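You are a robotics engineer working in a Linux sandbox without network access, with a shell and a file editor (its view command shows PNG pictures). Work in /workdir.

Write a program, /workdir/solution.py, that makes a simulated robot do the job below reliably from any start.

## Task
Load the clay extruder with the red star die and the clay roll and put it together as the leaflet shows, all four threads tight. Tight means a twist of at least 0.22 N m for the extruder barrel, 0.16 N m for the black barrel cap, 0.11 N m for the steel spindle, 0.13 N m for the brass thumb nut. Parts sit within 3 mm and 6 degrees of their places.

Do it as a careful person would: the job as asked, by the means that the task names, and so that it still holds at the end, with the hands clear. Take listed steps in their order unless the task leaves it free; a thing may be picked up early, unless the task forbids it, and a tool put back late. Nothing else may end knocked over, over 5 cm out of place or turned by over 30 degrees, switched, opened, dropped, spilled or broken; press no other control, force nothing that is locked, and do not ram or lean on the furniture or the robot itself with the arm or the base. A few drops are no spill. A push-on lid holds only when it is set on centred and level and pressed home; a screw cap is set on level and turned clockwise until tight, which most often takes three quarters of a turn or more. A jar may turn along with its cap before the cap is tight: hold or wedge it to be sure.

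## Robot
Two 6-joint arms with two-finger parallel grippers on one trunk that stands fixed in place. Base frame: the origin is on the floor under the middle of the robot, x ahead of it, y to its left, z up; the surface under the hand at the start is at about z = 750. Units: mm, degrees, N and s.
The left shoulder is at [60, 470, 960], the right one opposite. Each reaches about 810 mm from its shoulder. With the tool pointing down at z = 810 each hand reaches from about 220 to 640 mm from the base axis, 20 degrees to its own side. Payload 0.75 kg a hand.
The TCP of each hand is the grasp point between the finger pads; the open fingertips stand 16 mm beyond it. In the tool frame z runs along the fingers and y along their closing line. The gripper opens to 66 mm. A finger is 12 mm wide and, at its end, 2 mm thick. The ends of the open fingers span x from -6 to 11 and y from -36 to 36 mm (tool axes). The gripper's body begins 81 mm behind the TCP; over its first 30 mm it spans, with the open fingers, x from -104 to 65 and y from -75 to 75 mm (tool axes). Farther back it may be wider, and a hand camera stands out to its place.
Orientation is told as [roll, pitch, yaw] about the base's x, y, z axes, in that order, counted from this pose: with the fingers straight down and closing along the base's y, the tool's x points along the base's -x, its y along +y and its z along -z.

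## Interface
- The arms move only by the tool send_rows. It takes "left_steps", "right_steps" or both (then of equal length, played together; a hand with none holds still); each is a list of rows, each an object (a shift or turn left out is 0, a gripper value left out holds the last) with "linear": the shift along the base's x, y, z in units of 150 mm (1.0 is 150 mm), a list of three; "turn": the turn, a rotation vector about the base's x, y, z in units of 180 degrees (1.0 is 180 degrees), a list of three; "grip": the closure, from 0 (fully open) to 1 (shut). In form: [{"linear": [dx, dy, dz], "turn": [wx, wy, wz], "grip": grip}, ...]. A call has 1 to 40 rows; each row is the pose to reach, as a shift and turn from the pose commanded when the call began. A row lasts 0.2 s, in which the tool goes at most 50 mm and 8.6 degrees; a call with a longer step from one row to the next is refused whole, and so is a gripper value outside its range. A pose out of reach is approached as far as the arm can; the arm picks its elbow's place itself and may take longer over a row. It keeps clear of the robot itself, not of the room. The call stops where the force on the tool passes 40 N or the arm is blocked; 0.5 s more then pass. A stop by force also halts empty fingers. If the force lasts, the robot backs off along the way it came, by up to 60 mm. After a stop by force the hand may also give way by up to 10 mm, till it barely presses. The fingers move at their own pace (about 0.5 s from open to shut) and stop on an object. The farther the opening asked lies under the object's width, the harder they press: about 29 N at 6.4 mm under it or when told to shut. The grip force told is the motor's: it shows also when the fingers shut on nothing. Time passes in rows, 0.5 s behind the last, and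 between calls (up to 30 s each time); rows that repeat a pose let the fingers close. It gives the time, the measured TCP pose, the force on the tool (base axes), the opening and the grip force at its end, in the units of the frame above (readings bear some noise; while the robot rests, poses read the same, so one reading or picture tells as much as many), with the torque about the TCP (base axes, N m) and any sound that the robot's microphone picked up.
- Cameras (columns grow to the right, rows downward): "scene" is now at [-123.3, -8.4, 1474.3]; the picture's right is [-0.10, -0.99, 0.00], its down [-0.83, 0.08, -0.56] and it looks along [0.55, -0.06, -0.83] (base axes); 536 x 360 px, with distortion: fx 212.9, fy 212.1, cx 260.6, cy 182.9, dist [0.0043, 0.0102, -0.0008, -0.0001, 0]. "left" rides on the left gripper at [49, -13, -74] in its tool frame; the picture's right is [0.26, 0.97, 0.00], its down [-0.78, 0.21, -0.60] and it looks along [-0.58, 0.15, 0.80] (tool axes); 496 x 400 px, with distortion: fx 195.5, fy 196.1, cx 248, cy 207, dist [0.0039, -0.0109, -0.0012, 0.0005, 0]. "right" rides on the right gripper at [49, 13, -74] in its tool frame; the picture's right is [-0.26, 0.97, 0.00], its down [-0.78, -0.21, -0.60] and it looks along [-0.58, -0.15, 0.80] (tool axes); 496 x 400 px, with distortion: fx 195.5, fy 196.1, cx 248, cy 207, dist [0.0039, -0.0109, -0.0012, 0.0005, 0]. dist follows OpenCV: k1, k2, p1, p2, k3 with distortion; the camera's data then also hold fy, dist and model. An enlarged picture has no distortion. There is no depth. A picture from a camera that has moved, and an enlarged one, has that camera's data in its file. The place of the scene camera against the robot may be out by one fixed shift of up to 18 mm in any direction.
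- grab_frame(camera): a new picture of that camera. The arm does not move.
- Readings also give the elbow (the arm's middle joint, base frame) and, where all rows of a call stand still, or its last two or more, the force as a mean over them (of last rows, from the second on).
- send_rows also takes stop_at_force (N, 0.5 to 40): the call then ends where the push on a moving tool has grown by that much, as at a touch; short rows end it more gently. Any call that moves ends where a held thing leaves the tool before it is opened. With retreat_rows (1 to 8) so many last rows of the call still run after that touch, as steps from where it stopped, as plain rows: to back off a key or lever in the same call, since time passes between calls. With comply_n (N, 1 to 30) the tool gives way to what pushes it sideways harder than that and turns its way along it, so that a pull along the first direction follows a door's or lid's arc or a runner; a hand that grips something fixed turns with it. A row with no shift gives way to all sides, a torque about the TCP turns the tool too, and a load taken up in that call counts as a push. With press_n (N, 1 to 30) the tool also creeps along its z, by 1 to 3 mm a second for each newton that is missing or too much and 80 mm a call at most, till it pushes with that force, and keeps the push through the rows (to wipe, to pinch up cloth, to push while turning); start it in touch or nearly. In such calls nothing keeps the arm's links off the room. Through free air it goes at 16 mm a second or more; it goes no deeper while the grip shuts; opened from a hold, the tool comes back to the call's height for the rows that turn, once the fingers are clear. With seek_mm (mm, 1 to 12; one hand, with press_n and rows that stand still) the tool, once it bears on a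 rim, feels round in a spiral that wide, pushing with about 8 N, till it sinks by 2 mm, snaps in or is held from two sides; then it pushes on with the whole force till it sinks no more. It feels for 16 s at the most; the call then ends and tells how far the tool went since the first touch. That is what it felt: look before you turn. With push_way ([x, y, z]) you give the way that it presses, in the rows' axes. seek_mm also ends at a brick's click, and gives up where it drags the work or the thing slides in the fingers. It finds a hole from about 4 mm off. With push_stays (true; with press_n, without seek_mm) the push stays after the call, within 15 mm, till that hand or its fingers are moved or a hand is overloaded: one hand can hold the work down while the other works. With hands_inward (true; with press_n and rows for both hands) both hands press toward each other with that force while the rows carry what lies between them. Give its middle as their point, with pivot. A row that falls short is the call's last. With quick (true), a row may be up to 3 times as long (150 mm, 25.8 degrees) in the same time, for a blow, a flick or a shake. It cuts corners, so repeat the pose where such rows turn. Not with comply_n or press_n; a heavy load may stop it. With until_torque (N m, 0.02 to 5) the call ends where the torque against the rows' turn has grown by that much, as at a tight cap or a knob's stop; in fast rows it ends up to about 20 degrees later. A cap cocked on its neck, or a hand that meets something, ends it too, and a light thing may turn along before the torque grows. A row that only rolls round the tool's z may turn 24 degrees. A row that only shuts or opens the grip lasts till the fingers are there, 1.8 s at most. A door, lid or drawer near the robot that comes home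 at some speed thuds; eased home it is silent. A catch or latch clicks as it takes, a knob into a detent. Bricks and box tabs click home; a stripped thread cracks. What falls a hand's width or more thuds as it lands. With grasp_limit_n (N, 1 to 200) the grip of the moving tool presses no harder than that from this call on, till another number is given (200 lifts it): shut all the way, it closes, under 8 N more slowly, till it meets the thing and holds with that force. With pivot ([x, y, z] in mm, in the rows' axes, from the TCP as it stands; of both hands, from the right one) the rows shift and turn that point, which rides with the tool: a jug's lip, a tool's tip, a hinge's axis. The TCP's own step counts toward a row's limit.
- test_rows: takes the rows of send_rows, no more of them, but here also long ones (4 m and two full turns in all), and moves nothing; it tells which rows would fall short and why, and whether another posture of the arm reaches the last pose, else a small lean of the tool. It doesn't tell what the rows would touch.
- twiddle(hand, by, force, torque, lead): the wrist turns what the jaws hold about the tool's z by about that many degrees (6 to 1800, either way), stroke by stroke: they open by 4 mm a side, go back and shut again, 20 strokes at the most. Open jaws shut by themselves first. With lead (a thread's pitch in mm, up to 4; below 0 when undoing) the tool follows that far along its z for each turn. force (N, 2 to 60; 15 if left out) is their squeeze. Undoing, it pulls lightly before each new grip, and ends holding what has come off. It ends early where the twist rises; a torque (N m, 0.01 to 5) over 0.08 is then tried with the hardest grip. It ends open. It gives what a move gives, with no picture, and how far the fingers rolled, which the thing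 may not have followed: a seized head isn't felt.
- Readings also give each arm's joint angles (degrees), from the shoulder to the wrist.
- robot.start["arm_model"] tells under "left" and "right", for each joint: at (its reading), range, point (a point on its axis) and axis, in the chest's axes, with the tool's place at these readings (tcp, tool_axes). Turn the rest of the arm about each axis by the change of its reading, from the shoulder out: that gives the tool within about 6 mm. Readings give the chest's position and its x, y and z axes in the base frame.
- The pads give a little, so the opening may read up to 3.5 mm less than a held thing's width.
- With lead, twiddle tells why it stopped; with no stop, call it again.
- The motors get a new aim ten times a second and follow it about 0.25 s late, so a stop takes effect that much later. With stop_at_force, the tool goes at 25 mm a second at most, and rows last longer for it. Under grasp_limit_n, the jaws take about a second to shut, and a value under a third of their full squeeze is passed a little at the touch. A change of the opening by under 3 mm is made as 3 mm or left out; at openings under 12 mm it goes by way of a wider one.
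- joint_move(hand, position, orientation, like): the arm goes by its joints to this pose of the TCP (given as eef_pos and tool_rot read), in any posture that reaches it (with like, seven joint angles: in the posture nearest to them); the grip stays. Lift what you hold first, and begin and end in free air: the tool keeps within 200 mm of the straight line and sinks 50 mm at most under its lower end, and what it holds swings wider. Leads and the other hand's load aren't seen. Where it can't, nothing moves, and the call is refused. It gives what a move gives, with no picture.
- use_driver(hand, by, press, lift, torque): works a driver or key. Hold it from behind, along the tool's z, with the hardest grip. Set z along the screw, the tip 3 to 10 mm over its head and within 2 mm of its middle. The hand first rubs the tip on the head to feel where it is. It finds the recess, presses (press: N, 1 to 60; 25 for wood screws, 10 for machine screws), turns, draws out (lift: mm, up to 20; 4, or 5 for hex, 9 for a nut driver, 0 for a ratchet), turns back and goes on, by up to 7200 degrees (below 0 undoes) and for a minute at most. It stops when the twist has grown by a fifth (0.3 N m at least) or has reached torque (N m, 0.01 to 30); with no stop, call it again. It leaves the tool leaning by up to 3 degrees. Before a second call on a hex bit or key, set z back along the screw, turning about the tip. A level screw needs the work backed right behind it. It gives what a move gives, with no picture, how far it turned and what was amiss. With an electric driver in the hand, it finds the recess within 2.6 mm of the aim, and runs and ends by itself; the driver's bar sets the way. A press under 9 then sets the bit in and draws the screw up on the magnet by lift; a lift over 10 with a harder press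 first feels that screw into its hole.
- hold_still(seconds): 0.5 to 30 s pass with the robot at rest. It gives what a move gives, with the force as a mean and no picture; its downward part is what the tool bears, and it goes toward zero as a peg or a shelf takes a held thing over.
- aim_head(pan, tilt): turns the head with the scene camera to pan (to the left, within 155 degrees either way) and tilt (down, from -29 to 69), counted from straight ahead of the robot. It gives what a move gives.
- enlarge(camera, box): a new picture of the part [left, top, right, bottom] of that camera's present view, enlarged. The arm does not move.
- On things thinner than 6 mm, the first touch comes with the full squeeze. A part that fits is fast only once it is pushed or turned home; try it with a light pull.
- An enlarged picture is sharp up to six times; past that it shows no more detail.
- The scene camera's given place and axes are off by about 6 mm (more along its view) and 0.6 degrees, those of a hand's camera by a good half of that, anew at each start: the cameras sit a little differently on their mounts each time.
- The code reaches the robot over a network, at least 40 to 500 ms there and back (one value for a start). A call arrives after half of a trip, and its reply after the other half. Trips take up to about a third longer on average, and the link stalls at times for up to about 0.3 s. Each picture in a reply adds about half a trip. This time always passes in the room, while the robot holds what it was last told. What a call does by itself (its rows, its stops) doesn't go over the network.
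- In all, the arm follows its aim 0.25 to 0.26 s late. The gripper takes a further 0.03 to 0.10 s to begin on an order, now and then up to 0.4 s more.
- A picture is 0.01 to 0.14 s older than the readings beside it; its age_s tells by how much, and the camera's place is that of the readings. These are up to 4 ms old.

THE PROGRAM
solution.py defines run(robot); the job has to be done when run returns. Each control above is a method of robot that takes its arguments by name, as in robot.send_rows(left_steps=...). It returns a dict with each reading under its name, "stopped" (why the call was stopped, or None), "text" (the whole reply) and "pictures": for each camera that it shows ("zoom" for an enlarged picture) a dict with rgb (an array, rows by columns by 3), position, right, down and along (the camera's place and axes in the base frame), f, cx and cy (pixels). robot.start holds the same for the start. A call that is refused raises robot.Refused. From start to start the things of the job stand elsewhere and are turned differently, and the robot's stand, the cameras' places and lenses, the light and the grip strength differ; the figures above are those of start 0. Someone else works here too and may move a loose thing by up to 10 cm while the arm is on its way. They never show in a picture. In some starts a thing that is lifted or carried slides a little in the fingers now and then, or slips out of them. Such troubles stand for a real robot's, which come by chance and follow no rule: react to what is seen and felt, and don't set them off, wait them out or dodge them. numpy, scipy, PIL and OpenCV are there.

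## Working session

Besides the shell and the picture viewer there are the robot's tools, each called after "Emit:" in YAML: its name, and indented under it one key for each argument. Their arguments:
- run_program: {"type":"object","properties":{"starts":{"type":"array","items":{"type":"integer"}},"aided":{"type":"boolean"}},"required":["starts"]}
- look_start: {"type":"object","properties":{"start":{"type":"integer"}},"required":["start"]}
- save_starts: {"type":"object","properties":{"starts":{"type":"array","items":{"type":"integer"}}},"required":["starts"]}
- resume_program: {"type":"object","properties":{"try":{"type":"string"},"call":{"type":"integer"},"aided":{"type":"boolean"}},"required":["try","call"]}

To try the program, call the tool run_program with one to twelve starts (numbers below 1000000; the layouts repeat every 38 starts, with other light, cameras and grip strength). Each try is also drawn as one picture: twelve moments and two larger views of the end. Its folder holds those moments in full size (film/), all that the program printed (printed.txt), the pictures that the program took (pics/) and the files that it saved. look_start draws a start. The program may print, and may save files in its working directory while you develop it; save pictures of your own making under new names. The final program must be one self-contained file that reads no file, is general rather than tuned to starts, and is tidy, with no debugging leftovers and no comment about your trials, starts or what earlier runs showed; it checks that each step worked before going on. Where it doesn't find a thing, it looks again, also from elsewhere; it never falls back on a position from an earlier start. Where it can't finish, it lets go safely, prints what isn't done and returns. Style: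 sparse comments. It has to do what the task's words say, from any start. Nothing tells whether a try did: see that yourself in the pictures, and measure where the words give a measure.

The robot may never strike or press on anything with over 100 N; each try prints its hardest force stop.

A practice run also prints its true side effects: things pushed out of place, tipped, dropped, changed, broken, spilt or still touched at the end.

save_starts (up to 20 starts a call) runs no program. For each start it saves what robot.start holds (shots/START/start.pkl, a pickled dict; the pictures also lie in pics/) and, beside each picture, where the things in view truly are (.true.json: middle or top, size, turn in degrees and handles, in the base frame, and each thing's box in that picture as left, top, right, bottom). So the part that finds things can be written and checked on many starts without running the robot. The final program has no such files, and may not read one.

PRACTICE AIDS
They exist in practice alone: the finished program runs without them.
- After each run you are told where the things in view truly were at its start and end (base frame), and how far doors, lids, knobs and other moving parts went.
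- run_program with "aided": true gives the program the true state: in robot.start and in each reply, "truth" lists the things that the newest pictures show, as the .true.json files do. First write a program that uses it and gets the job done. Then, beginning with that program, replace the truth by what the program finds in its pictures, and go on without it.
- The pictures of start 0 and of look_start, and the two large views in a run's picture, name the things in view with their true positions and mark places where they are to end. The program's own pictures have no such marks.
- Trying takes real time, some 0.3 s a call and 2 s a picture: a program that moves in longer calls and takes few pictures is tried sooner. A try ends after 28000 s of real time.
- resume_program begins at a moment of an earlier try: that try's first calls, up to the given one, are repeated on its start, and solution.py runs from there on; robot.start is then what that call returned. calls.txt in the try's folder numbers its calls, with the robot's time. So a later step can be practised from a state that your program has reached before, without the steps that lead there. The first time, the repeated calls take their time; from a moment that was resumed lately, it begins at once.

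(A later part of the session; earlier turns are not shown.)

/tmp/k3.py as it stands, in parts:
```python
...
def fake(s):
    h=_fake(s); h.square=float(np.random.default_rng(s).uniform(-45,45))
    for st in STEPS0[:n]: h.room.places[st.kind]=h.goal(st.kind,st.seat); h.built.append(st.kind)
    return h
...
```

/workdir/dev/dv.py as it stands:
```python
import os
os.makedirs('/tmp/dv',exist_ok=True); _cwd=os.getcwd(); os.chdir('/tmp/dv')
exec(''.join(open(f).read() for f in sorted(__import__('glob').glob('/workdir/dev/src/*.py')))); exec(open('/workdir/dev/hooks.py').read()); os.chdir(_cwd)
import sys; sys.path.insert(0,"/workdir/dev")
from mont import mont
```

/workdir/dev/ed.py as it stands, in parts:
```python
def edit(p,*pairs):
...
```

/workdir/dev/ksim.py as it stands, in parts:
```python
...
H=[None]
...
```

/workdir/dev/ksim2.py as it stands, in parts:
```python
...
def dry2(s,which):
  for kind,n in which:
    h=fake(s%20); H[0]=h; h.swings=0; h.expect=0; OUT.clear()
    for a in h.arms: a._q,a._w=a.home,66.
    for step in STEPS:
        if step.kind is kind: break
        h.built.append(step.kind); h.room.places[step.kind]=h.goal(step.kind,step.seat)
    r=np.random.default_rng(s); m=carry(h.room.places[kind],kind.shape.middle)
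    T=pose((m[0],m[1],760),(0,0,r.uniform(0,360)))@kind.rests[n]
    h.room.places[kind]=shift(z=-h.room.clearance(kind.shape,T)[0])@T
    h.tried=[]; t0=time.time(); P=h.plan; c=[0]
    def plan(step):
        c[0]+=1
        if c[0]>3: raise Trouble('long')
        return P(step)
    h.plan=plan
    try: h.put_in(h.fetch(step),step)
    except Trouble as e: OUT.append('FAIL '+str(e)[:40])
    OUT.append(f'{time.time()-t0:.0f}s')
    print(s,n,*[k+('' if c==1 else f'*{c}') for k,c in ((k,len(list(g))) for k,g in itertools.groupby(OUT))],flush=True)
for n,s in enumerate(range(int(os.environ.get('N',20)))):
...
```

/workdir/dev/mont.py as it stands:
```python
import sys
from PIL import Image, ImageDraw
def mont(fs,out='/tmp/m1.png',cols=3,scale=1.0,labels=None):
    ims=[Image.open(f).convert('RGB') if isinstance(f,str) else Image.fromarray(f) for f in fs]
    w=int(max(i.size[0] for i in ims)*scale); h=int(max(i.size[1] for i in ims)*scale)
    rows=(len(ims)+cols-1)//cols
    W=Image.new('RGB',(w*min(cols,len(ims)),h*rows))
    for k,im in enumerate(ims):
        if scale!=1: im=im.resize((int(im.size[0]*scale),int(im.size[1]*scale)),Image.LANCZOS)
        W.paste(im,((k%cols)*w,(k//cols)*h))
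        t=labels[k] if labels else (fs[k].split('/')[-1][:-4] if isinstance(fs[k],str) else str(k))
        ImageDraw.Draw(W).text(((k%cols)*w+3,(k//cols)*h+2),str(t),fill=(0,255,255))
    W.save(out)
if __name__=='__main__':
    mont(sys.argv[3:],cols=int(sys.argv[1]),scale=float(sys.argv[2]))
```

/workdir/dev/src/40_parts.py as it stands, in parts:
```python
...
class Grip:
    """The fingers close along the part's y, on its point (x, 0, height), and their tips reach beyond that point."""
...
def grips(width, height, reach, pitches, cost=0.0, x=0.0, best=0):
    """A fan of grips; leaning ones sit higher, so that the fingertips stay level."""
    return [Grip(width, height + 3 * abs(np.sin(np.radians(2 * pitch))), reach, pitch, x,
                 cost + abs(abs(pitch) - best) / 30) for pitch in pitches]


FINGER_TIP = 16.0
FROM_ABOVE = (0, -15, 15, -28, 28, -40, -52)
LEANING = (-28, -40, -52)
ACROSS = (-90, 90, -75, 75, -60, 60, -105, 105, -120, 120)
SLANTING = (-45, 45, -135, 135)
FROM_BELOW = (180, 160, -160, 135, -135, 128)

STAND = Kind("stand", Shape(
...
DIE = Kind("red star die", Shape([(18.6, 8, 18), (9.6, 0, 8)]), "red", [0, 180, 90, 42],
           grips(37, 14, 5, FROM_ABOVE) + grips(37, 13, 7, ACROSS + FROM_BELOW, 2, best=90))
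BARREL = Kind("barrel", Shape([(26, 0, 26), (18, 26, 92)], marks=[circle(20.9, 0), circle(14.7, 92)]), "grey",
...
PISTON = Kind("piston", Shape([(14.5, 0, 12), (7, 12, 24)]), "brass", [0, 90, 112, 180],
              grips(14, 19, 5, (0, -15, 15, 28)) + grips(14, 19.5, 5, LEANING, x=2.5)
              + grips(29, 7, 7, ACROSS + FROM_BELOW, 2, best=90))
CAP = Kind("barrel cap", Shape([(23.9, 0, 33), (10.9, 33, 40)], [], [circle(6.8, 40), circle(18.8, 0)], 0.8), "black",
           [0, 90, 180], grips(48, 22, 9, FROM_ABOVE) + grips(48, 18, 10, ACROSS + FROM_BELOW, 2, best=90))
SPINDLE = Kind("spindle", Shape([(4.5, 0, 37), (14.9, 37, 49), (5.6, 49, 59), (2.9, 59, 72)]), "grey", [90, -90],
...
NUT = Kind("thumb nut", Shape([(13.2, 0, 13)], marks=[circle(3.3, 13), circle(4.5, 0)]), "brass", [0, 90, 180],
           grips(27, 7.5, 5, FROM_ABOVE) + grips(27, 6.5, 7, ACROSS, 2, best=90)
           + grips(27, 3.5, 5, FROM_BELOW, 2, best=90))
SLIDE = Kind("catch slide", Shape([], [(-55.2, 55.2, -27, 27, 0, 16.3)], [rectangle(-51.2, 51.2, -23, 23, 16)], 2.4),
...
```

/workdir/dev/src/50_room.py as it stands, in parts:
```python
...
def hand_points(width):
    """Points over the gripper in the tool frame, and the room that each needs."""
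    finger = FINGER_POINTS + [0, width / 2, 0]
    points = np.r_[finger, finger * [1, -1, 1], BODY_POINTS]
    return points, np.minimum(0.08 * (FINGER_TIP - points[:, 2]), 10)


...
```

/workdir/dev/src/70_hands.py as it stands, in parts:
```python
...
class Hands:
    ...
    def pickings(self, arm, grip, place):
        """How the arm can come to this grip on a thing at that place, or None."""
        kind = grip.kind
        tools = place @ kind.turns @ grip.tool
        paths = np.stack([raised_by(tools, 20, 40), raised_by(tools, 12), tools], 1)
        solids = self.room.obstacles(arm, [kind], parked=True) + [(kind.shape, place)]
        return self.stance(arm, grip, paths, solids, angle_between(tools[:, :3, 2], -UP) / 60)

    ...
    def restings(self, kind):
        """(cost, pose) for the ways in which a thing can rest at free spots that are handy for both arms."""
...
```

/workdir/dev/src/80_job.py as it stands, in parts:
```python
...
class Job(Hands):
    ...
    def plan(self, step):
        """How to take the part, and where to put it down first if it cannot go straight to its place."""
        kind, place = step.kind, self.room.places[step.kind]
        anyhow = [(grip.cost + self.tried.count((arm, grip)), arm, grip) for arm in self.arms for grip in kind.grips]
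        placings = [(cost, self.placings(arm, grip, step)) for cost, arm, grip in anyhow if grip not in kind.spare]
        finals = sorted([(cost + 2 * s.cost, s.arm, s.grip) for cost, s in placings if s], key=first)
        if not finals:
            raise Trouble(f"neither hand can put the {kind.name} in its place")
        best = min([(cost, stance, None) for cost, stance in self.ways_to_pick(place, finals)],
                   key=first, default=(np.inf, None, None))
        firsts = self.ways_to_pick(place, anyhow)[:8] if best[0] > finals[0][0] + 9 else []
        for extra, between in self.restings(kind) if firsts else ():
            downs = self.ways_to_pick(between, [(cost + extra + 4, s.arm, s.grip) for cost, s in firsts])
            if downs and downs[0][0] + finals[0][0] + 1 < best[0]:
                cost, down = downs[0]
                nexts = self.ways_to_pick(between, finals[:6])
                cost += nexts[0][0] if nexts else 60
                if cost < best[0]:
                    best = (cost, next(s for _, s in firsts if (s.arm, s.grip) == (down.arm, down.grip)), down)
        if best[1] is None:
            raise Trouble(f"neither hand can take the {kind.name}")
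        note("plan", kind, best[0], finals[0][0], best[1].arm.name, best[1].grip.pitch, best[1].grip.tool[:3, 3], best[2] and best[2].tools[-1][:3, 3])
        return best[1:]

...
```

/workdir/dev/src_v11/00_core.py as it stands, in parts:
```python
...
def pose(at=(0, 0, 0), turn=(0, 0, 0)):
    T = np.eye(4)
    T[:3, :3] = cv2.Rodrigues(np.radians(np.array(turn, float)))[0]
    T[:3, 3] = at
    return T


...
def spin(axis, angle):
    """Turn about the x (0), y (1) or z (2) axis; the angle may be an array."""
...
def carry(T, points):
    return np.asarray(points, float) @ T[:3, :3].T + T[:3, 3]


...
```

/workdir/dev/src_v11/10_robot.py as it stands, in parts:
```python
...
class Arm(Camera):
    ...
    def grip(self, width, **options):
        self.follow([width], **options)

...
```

```bash
cd /workdir/dev; cat > /tmp/fl.py <<'E'
exec(open('/workdir/dev/dv.py').read())
def gap(grip,rest):
    pts,needs=hand_points(grip.opening)
    return max((carry(rest@spin(2,a)@grip.tool,pts)[:,2]-needs).min() for a in (0,180))
for kind,w,hs,rch,up,side in ((DIE,37,(13,11,9),5,1,2),(NUT,27,(6.5,4.5,3),5,2,1),(PISTON,29,(7,4),7,3,1),(CAP,48,(18,),10,2,1)):
    for h in hs:
        print(kind.name,h,*['%d:%.0f/%.0f'%(p,gap(g,kind.rests[up]),gap(g,kind.rests[side])) for p in (124,128,132,135,140,144,-124,-128,-135,-140,-144) for g in [Grip(w,h,rch,p)]])
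for kind in (DIE,NUT,PISTON,CAP):
    for n,rest in enumerate(kind.rests):
        print(kind.name,n,*['%d:%.0f'%(g.pitch,gap(g,rest)) for g in kind.grips if gap(g,rest)>-8])
E
python3 /tmp/fl.py
```

```text
red star die 13 124:-12/11 128:-5/11 132:-3/7 135:-3/-0 140:-3/-12 144:-3/-22 -124:-41/11 -128:-31/11 -135:-14/10 -140:-2/10 -144:-2/5
red star die 11 124:-10/11 128:-3/11 132:-1/7 135:-1/-0 140:-1/-12 144:-1/-22 -124:-39/11 -128:-29/11 -135:-12/10 -140:-0/10 -144:0/5
red star die 9 124:-8/11 128:-1/11 132:1/7 135:1/-0 140:1/-12 144:1/-22 -124:-37/11 -128:-27/11 -135:-10/10 -140:2/10 -144:2/5
thumb nut 6.5 124:-10/6 128:-3/6 132:-2/2 135:-2/-6 140:-2/-18 144:-2/-27 -124:-39/5 -128:-30/5 -135:-12/5 -140:-1/5 -144:-0/-0
thumb nut 4.5 124:-8/6 128:-1/6 132:0/2 135:0/-6 140:0/-18 144:0/-27 -124:-37/5 -128:-28/5 -135:-10/5 -140:1/5 -144:2/-0
thumb nut 3 124:-7/6 128:0/6 132:2/2 135:2/-6 140:2/-18 144:2/-27 -124:-36/5 -128:-26/5 -135:-9/5 -140:3/5 -144:3/-0
piston 7 124:-1/6 128:6/6 132:7/1 135:7/-6 140:7/-18 144:7/-27 -124:-30/5 -128:-20/5 -135:-3/5 -140:8/5 -144:8/-0
piston 4 124:2/6 128:9/6 132:10/1 135:10/-6 140:10/-18 144:10/-27 -124:-27/5 -128:-17/5 -135:-0/5 -140:11/5 -144:11/-0
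barrel cap 18 124:3/12 128:9/13 132:10/9 135:10/1 140:10/-10 144:10/-20 -124:-27/12 -128:-17/12 -135:-0/12 -140:11/12 -144:11/7
red star die 0 0:9 -15:9 15:10 -28:9 28:10 -40:9 -52:7
red star die 1 180:-2 160:-6 -160:-5 135:-8
red star die 2 -52:11 -90:12 90:12 -75:10 75:10 -60:10 60:9 -105:10 105:10 -120:9 120:10 135:-2 -135:9 128:10
red star die 3 0:8 -15:12 15:10 -28:13 28:12 -40:14 -52:13 -90:7 -75:8 75:8 -60:9 60:10
thumb nut 0 0:2 -15:2 15:3 -28:2 28:3 -40:2 -52:1
thumb nut 1 -52:6 -90:6 90:6 -75:5 75:5 -60:4 60:4 -105:5 105:5 -120:4 120:4 135:-6 -135:5 128:6
thumb nut 2 180:4 160:0 -160:1 135:-2 128:-3
piston 0 0:14 -15:14 15:15 28:15 -28:14 -40:14 -52:13
piston 1 -52:5 -90:8 90:7 -75:6 75:6 -60:6 60:5 -105:6 105:6 -120:5 120:6 135:-6 -135:5 128:6
piston 2 -90:7 90:7 -75:6 75:6 60:4 -105:7 105:7 -120:7 120:7 -160:4 135:6 -135:5 128:6
piston 3 180:10 160:6 -160:7 135:4 -135:-6 128:3
barrel cap 0 0:13 -15:13 15:14 -28:13 28:14 -40:14 -52:13 -60:-5
barrel cap 1 28:-6 -52:13 -90:14 90:14 -75:13 75:13 -60:12 60:12 -105:13 105:13 -120:12 120:12 135:1 -135:12 128:13
barrel cap 2 120:-6 180:12 160:8 -160:9 135:7 -135:-3 128:6
```

```bash
cd /workdir/dev; python3 - <<'E'
from ed import edit
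edit('40_parts.py',("FROM_BELOW = (180, 160, -160, 135, -135, 128)\n",""),
("""FINGER_TIP = 16.0""","""def from_below(width, height):
    \"\"\"Grips on a part that is upside down; the leaning ones can lay it on its side.\"\"\"
    return [Grip(width, height, 5, pitch, cost=3) for pitch in (132, -141, 180)]


FINGER_TIP = 16.0"""),
("grips(37, 14, 5, FROM_ABOVE) + grips(37, 13, 7, ACROSS + FROM_BELOW, 2, best=90))","grips(37, 14, 5, FROM_ABOVE), grips(37, 13, 7, ACROSS, 2, best=90) + from_below(37, 10))"),
("""              grips(14, 19, 5, (0, -15, 15, 28)) + grips(14, 19.5, 5, LEANING, x=2.5)
              + grips(29, 7, 7, ACROSS + FROM_BELOW, 2, best=90))""","""              grips(14, 19, 5, (0, -15, 15, 28)) + grips(14, 19.5, 5, LEANING, x=2.5),
              grips(29, 7, 7, ACROSS, 2, best=90) + grips(29, 5, 7, LEANING, 2, best=90) + from_below(29, 5))"""),
("grips(48, 22, 9, FROM_ABOVE) + grips(48, 18, 10, ACROSS + FROM_BELOW, 2, best=90))","grips(48, 22, 9, FROM_ABOVE) + grips(48, 18, 10, ACROSS, 2, best=90), from_below(48, 18))"),
("""           grips(27, 7.5, 5, FROM_ABOVE) + grips(27, 6.5, 7, ACROSS, 2, best=90)
           + grips(27, 3.5, 5, FROM_BELOW, 2, best=90))""","""           grips(27, 7.5, 5, FROM_ABOVE), grips(27, 6.5, 7, ACROSS, 2, best=90) + from_below(27, 4))"""))
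s=open('ksim2.py').read()
s=s.replace("print(s,n,","print(s,kind.name[-4:],n,").replace("c[0]>3","c[0]>4")
open('ksim2.py','w').write(s)
E
N=8 timeout 570 ./par.sh ksim2.py "[(NUT,2),(NUT,1),(DIE,1),(DIE,2),(DIE,3),(PISTON,1),(PISTON,2),(PISTON,3),(CAP,1),(CAP,2),(BARREL,1),(BARREL,2),(CLAY,1)]" > /dev/null; cat /tmp/b0.txt /tmp/b1.txt | sort -k2,3 -s | cut -c1-200; pkill -f ksim2; rm -f s0??.pkl v0??_survey.jpg
```

```text
0  cap 1 cap:r-90(7) 2s
2  cap 1 cap:r-90(6) 2s
4  cap 1 cap:r-90(6) 2s
1  cap 1 cap:r-90(7) 2s
3  cap 1 cap:l-90(6) 3s
5  cap 1 cap:r-90(8) 1s
0  cap 2 cap:r120(19)> cap:l-90(6) 10s
2  cap 2 cap:r-141(19)> cap:r-90(6) 9s
4  cap 2 cap:r120(19)> cap:l-90(6) 13s
1  cap 2 cap:r-141(19)> cap:r-90(6) 7s
3  cap 2 cap:l132(19)> cap:l-90(6) 22s
5  cap 2 cap:r-141(20)> cap:l-90(6) 5s
0  die 1 die:l180(71)> die:l180(72)> die:l180(73)> die:l180(74)> FAIL no good grip on the red star die was fou 55s
2  die 1 die:l180(71)> die:r180(71)> die:r180(72)> die:r180(73)> FAIL no good grip on the red star die was fou 50s
4  die 1 die:l180(70)> die:r-141(36)> die:r-52(8) 23s
6  die 1 die:l180(71)> die:r180(71)> die:r180(72)> die:l180(72)> FAIL no good grip on the red star die was fou 63s
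1  die 1 die:l-141(22)> die:l-52(7) 7s
3  die 1 die:l180(71)> die:l180(72)> die:l180(73)> die:l180(74)> FAIL no good grip on the red star die was fou 44s
5  die 1 die:l-141(23)> die:l-52(7) 8s
7  die 1 die:l180(71)> die:l180(72)> die:l180(73)> die:l180(74)> FAIL no good grip on the red star die was fou 65s
0  die 2 die:l-90(19)> die:l-15(4) 19s
2  die 2 die:l-52(8) 0s
4  die 2 die:l-90(19)> die:l-15(4) 17s
6  die 2 die:l-52(8) 1s
1  die 2 die:l90(19)> die:l-52(7) 21s
3  die 2 die:l-75(19)> die:l-15(4) 22s
5  die 2 die:l-90(19)> die:l-52(7) 20s
7  die 2 die:l-52(7) 1s
0  die 3 die:l-40(6) 1s
2  die 3 die:l-40(5) 0s
4  die 3 die:l-28(4) 0s
6  die 3 die:l-15(5) 0s
1  die 3 die:l-40(5) 0s
3  die 3 die:l-28(4) 0s
5  die 3 die:l-28(4) 0s
7  die 3 die:l-28(5) 0s
0  nut 1 nut:r-52(10) 1s
2  nut 1 nut:l-90(19)> nut:l-52(8) 13s
4  nut 1 nut:r-52(9) 1s
6  nut 1 nut:r-52(10) 1s
1  nut 1 nut:r90(18)> nut:r-52(8) 11s
3  nut 1 nut:r105(21)> nut:l-52(9) 20s
5  nut 1 nut:r-52(8) 1s
7  nut 1 nut:r-52(11) 1s
0  nut 2 nut:r-141(22)> nut:r-52(8) 10s
2  nut 2 nut:l-141(22)> nut:l-52(8) 14s
4  nut 2 nut:r-141(22)> nut:r-52(8) 12s
6  nut 2 nut:r-141(22)> nut:r-52(8) 10s
1  nut 2 nut:r-141(21)> nut:r-52(8) 10s
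3  nut 2 nut:r-141(24)> nut:l-52(9) 13s
5  nut 2 nut:r-141(23)> nut:l-52(8) 7s
7  nut 2 nut:r-141(22)> nut:r-52(8) 10s
0 roll 1 rol:l-90(4) <see roll 0.14@measure_hold64> 1s
2 roll 1 rol:l75(6) 1s
4 roll 1 rol:l-90(4) <see roll 0.14@measure_hold64> 1s
1 roll 1 rol:l-90(5) <see roll 0.14@measure_hold64> 1s
3 roll 1 rol:l-90(4) <see roll 0.14@measure_hold64> 1s
5 roll 1 rol:l-90(4) <see roll 0.14@measure_hold64> 1s
0 rrel 1 bar:l-28(6) 1s
2 rrel 1 bar:r-28(6) 2s
4 rrel 1 bar:l-28(6) 2s
1 rrel 1 bar:l-75(8) 2s
3 rrel 1 bar:l-15(5) 2s
5 rrel 1 bar:l-75(7) 2s
0 rrel 2 bar:l105(14)> bar:l-90(4) 11s
2 rrel 2 bar:l120(16)> bar:l-90(6) 10s
4 rrel 2 bar:l120(15)> bar:l-90(5) 9s
1 rrel 2 bar:l105(15)> bar:r-90(5) 9s
3 rrel 2 bar:l120(15)> bar:l-90(4) 10s
5 rrel 2 bar:l120(16)> bar:l-90(5) 9s
0 ston 1 pis:l-90(19)> pis:l-52(9) 23s
2 ston 1 pis:l-52(9) 1s
4 ston 1 pis:l-52(19) 22s
1 ston 1 pis:l-52(10) 1s
3 ston 1 pis:l-52(8) 1s
5 ston 1 pis:l-52(17) 18s
7 ston 1 pis:l-90(70)> pis:r-52(13) 51s
0 ston 2 pis:l105(21)> pis:l-52(9) 21s
2 ston 2 pis:l105(71)> pis:l-52(14) 45s
4 ston 2 pis:l-90(19)> pis:l-52(9) 20s
1 ston 2 pis:l90(20)> pis:l-52(9) 18s
3 ston 2 pis:l-90(19)> pis:l-52(9) 28s
5 ston 2 pis:l-90(20)> pis:l-52(9) 25s
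0 ston 3 pis:l-141(21)> pis:l-52(9) 15s
2 ston 3 pis:l132(73)> pis:l-52(14) 38s
4 ston 3 pis:l-141(22)> pis:l-52(9) 13s
1 ston 3 pis:l-141(23)> pis:r-52(9) 13s
3 ston 3 pis:l132(25)> pis:l-52(9) 14s
5 ston 3 pis:l-141(21)> pis:l-52(9) 16s
```

```bash
cd /workdir/dev; cat > /tmp/fl2.py <<'E'
exec(open('/workdir/dev/ksim.py').read().split("if __name__=='__main__':")[0])
h=fake(0); H[0]=h
for a in h.arms: a._q,a._w=a.home,66.
kind=DIE
spots=[T for c,T in h.restings(kind) if T[2,2]<-0.99]
for T in spots:
    o=[]
    for a in h.arms:
        for g in kind.grips[-3:]:
            s=h.pickings(a,g,T); o.append(f'{a.name[0]}{g.pitch}:'+('%.0f'%s.cost if s else '-'))
    side=[]
    for a in h.arms:
        for g in kind.grips[-3:-1]:
            c=[h.pickings(a,g,pose(T[:3,3]*[1,1,0]+[0,0,760],(0,0,y))@kind.rests[2]) for y in range(0,360,30)]
            side.append(f'{a.name[0]}{g.pitch}:{sum(x is not None for x in c)}')
    print(T[:2,3].round(),*o,'| side',*side)
print({k.name:T[:2,3].round() for k,T in h.room.places.items()})
E
python3 /tmp/fl2.py; rm -f s0??.pkl v0??_survey.jpg
```

```text
[315.  65.] l132:5 l-141:5 l180:1 r132:- r-141:5 r180:5 | side l132:2 l-141:5 r132:2 r-141:1
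[390.  40.] l132:5 l-141:4 l180:1 r132:5 r-141:4 r180:- | side l132:5 l-141:5 r132:6 r-141:2
[ 315. -135.] l132:- l-141:4 l180:- r132:5 r-141:3 r180:1 | side l132:3 l-141:0 r132:8 r-141:3
[365. 115.] l132:5 l-141:3 l180:1 r132:5 r-141:4 r180:- | side l132:2 l-141:5 r132:0 r-141:5
[ 465. -110.] l132:- l-141:- l180:- r132:7 r-141:3 r180:1 | side l132:1 l-141:0 r132:6 r-141:5
[ 540. -110.] l132:- l-141:- l180:- r132:5 r-141:3 r180:- | side l132:0 l-141:0 r132:5 r-141:5
[ 390. -135.] l132:- l-141:6 l180:- r132:5 r-141:3 r180:1 | side l132:2 l-141:0 r132:8 r-141:7
{'stand': array([500.,  30.]), 'red star die': array([268., 109.]), 'barrel': array([529., 377.]), 'clay roll': array([421., 201.]), 'piston': array([267., 322.]), 'barrel cap': array([ 472., -307.]), 'spindle': array([ 330., -230.]), 'handle bar': array([ 378., -221.]), 'thumb nut': array([ 478., -207.]), 'catch slide': array([351., -46.]), 'blue die': array([345., 190.]), 'yellow die': array([345., 340.])}
```

```bash
cd /workdir/dev; python3 - <<'E'
from ed import edit
edit('80_job.py',("finals[:6])","finals[:14])"))
E
N=10 timeout 570 ./par.sh ksim2.py "[(DIE,1),(PISTON,2),(PISTON,3),(NUT,2)]" > /dev/null; cat /tmp/b0.txt /tmp/b1.txt | sort -k2,3 -s | cut -c1-200; pkill -f ksim2; rm -f s0??.pkl v0??_survey.jpg
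```

```text
0  die 1 die:l-141(24)> die:l-52(8) 16s
2  die 1 die:l-141(24)> die:l-52(8) 11s
4  die 1 die:l-141(24)> die:r-52(7) 8s
6  die 1 die:l-141(24)> die:l-52(7) 11s
8  die 1 die:l-141(23)> die:l-52(7) 10s
1  die 1 die:l-141(22)> die:l-52(7) 7s
3  die 1 die:l-141(25)> die:r-52(8) 8s
5  die 1 die:l-141(23)> die:l-52(7) 8s
7  die 1 die:l-141(23)> die:l-52(7) 14s
9  die 1 die:l-141(23)> die:l-52(7) 8s
0  nut 2 nut:r-141(22)> nut:r-52(8) 11s
2  nut 2 nut:l-141(22)> nut:l-52(8) 15s
4  nut 2 nut:r-141(22)> nut:r-52(8) 12s
6  nut 2 nut:r-141(22)> nut:r-52(8) 10s
8  nut 2 nut:r-141(22)> nut:l-52(8) 10s
1  nut 2 nut:r-141(21)> nut:r-52(8) 10s
3  nut 2 nut:r-141(24)> nut:l-52(9) 14s
5  nut 2 nut:r-141(23)> nut:l-52(8) 6s
7  nut 2 nut:r-141(22)> nut:r-52(8) 9s
9  nut 2 nut:r-141(23)> nut:l-52(9) 7s
0 ston 2 pis:l105(21)> pis:l-52(9) 27s
2 ston 2 pis:l-90(19)> pis:l-52(8) 29s
4 ston 2 pis:l-90(19)> pis:l-52(9) 27s
6 ston 2 pis:l-90(20)> pis:l-52(9) 34s
8 ston 2 pis:l-90(19)> pis:r-52(9) 26s
1 ston 2 pis:l90(20)> pis:l-52(9) 19s
3 ston 2 pis:l-90(19)> pis:l-52(9) 34s
5 ston 2 pis:l-90(20)> pis:l-52(9) 26s
7 ston 2 pis:l90(20)> pis:l-52(9) 46s
9 ston 2 pis:l-90(19)> pis:l-52(9) 18s
0 ston 3 pis:l-141(21)> pis:l-52(9) 18s
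2 ston 3 pis:l-141(22)> pis:l-52(9) 22s
4 ston 3 pis:l-141(22)> pis:l-52(9) 15s
6 ston 3 pis:l-141(22)> pis:l-52(9) 20s
8 ston 3 pis:l-141(22)> pis:r-52(9) 14s
1 ston 3 pis:l-141(23)> pis:r-52(9) 14s
3 ston 3 pis:l132(25)> pis:l-52(9) 16s
5 ston 3 pis:l-141(21)> pis:l-52(9) 18s
7 ston 3 pis:l132(22)> pis:l-52(9) 32s
9 ston 3 pis:l132(22)> pis:l-52(9) 13s
```

```bash
cd /workdir/dev; ls; wc -l src/*; cat build.py; cat par.sh
```

```text
an4.py
base0.py
bench.py
build.py
crops.py
det.py
dev.py
dims.py
ds.py
dv.py
ed.py
exp.py
exp2.py
exp3.py
fit0.py
hooks.py
kin.py
ksim.py
ksim2.py
last.sh
lib.py
lk.py
loc0.py
looks_0.pkl
looks_1.pkl
low.py
meas.py
mkb.py
mont.py
ortho0.py
par.sh
pic.sh
rl.py
rls.py
s100.pkl
s101.pkl
s102.pkl
s103.pkl
s104.pkl
s105.pkl
s106.pkl
s107.pkl
s108.pkl
s109.pkl
s110.pkl
s111.pkl
s112.pkl
s113.pkl
s114.pkl
s115.pkl
s116.pkl
s117.pkl
s118.pkl
s119.pkl
s120.pkl
s121.pkl
s122.pkl
s123.pkl
s124.pkl
s125.pkl
s126.pkl
s127.pkl
s128.pkl
s129.pkl
s130.pkl
s131.pkl
s132.pkl
s133.pkl
s134.pkl
s135.pkl
s136.pkl
s137.pkl
s138.pkl
s139.pkl
s140.pkl
s141.pkl
s142.pkl
s143.pkl
sim.py
sq.py
src
src_v1
src_v10
src_v11
src_v2
src_v3
src_v4_before
src_v5
src_v6
src_v7
src_v8
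src_v9
sum.sh
sup.py
t1.py
t10.py
t11.py
t12.py
t13.py
t14.py
t15.py
t16.py
t17.py
t18.py
t19.py
t2.py
t20.py
t3.py
t4.py
t5.py
t6.py
t7.py
t8.py
t9.py
v100_survey.jpg
v101_survey.jpg
v102_survey.jpg
v103_survey.jpg
v104_survey.jpg
v105_survey.jpg
v106_survey.jpg
v107_survey.jpg
v108_survey.jpg
v109_survey.jpg
v110_survey.jpg
v111_survey.jpg
v112_survey.jpg
v113_survey.jpg
v114_survey.jpg
v115_survey.jpg
v116_survey.jpg
v117_survey.jpg
v118_survey.jpg
v119_survey.jpg
v120_survey.jpg
v121_survey.jpg
v122_survey.jpg
v123_survey.jpg
v124_survey.jpg
v125_survey.jpg
v126_survey.jpg
v127_survey.jpg
v128_survey.jpg
v129_survey.jpg
v130_survey.jpg
v131_survey.jpg
v132_survey.jpg
v133_survey.jpg
v134_survey.jpg
v135_survey.jpg
v136_survey.jpg
v137_survey.jpg
v138_survey.jpg
v139_survey.jpg
v140_survey.jpg
v141_survey.jpg
v142_survey.jpg
v143_survey.jpg
   158 src/00_core.py
   317 src/10_robot.py
   184 src/20_board.py
   266 src/30_shapes.py
   116 src/40_parts.py
   181 src/50_room.py
   182 src/60_survey.py
   441 src/70_hands.py
   509 src/80_job.py
  2354 total
import sys,glob,os,re
d=os.path.dirname(os.path.abspath(__file__))
src=''.join(open(f).read() for f in sorted(glob.glob(d+'/src/*.py')))
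if sys.argv[1:]==['--final']:
    src=re.sub(r'(?m)^ *note\(.*\n','',src); assert 'note(' not in src and 'truth' not in src
else:
    src+=''.join('\n'+open(d+'/'+f).read() for f in sys.argv[1:])
compile(src,'solution.py','exec')
open(d+'/../solution.py','w').write(src)
#!/bin/bash
export OMP_NUM_THREADS=1 OPENBLAS_NUM_THREADS=1
(python3 $1 "$2" 0 > /tmp/b0.txt 2>&1 &  python3 $1 "$2" 1 > /tmp/b1.txt 2>&1; wait); cat /tmp/b0.txt /tmp/b1.txt | sort -n
```

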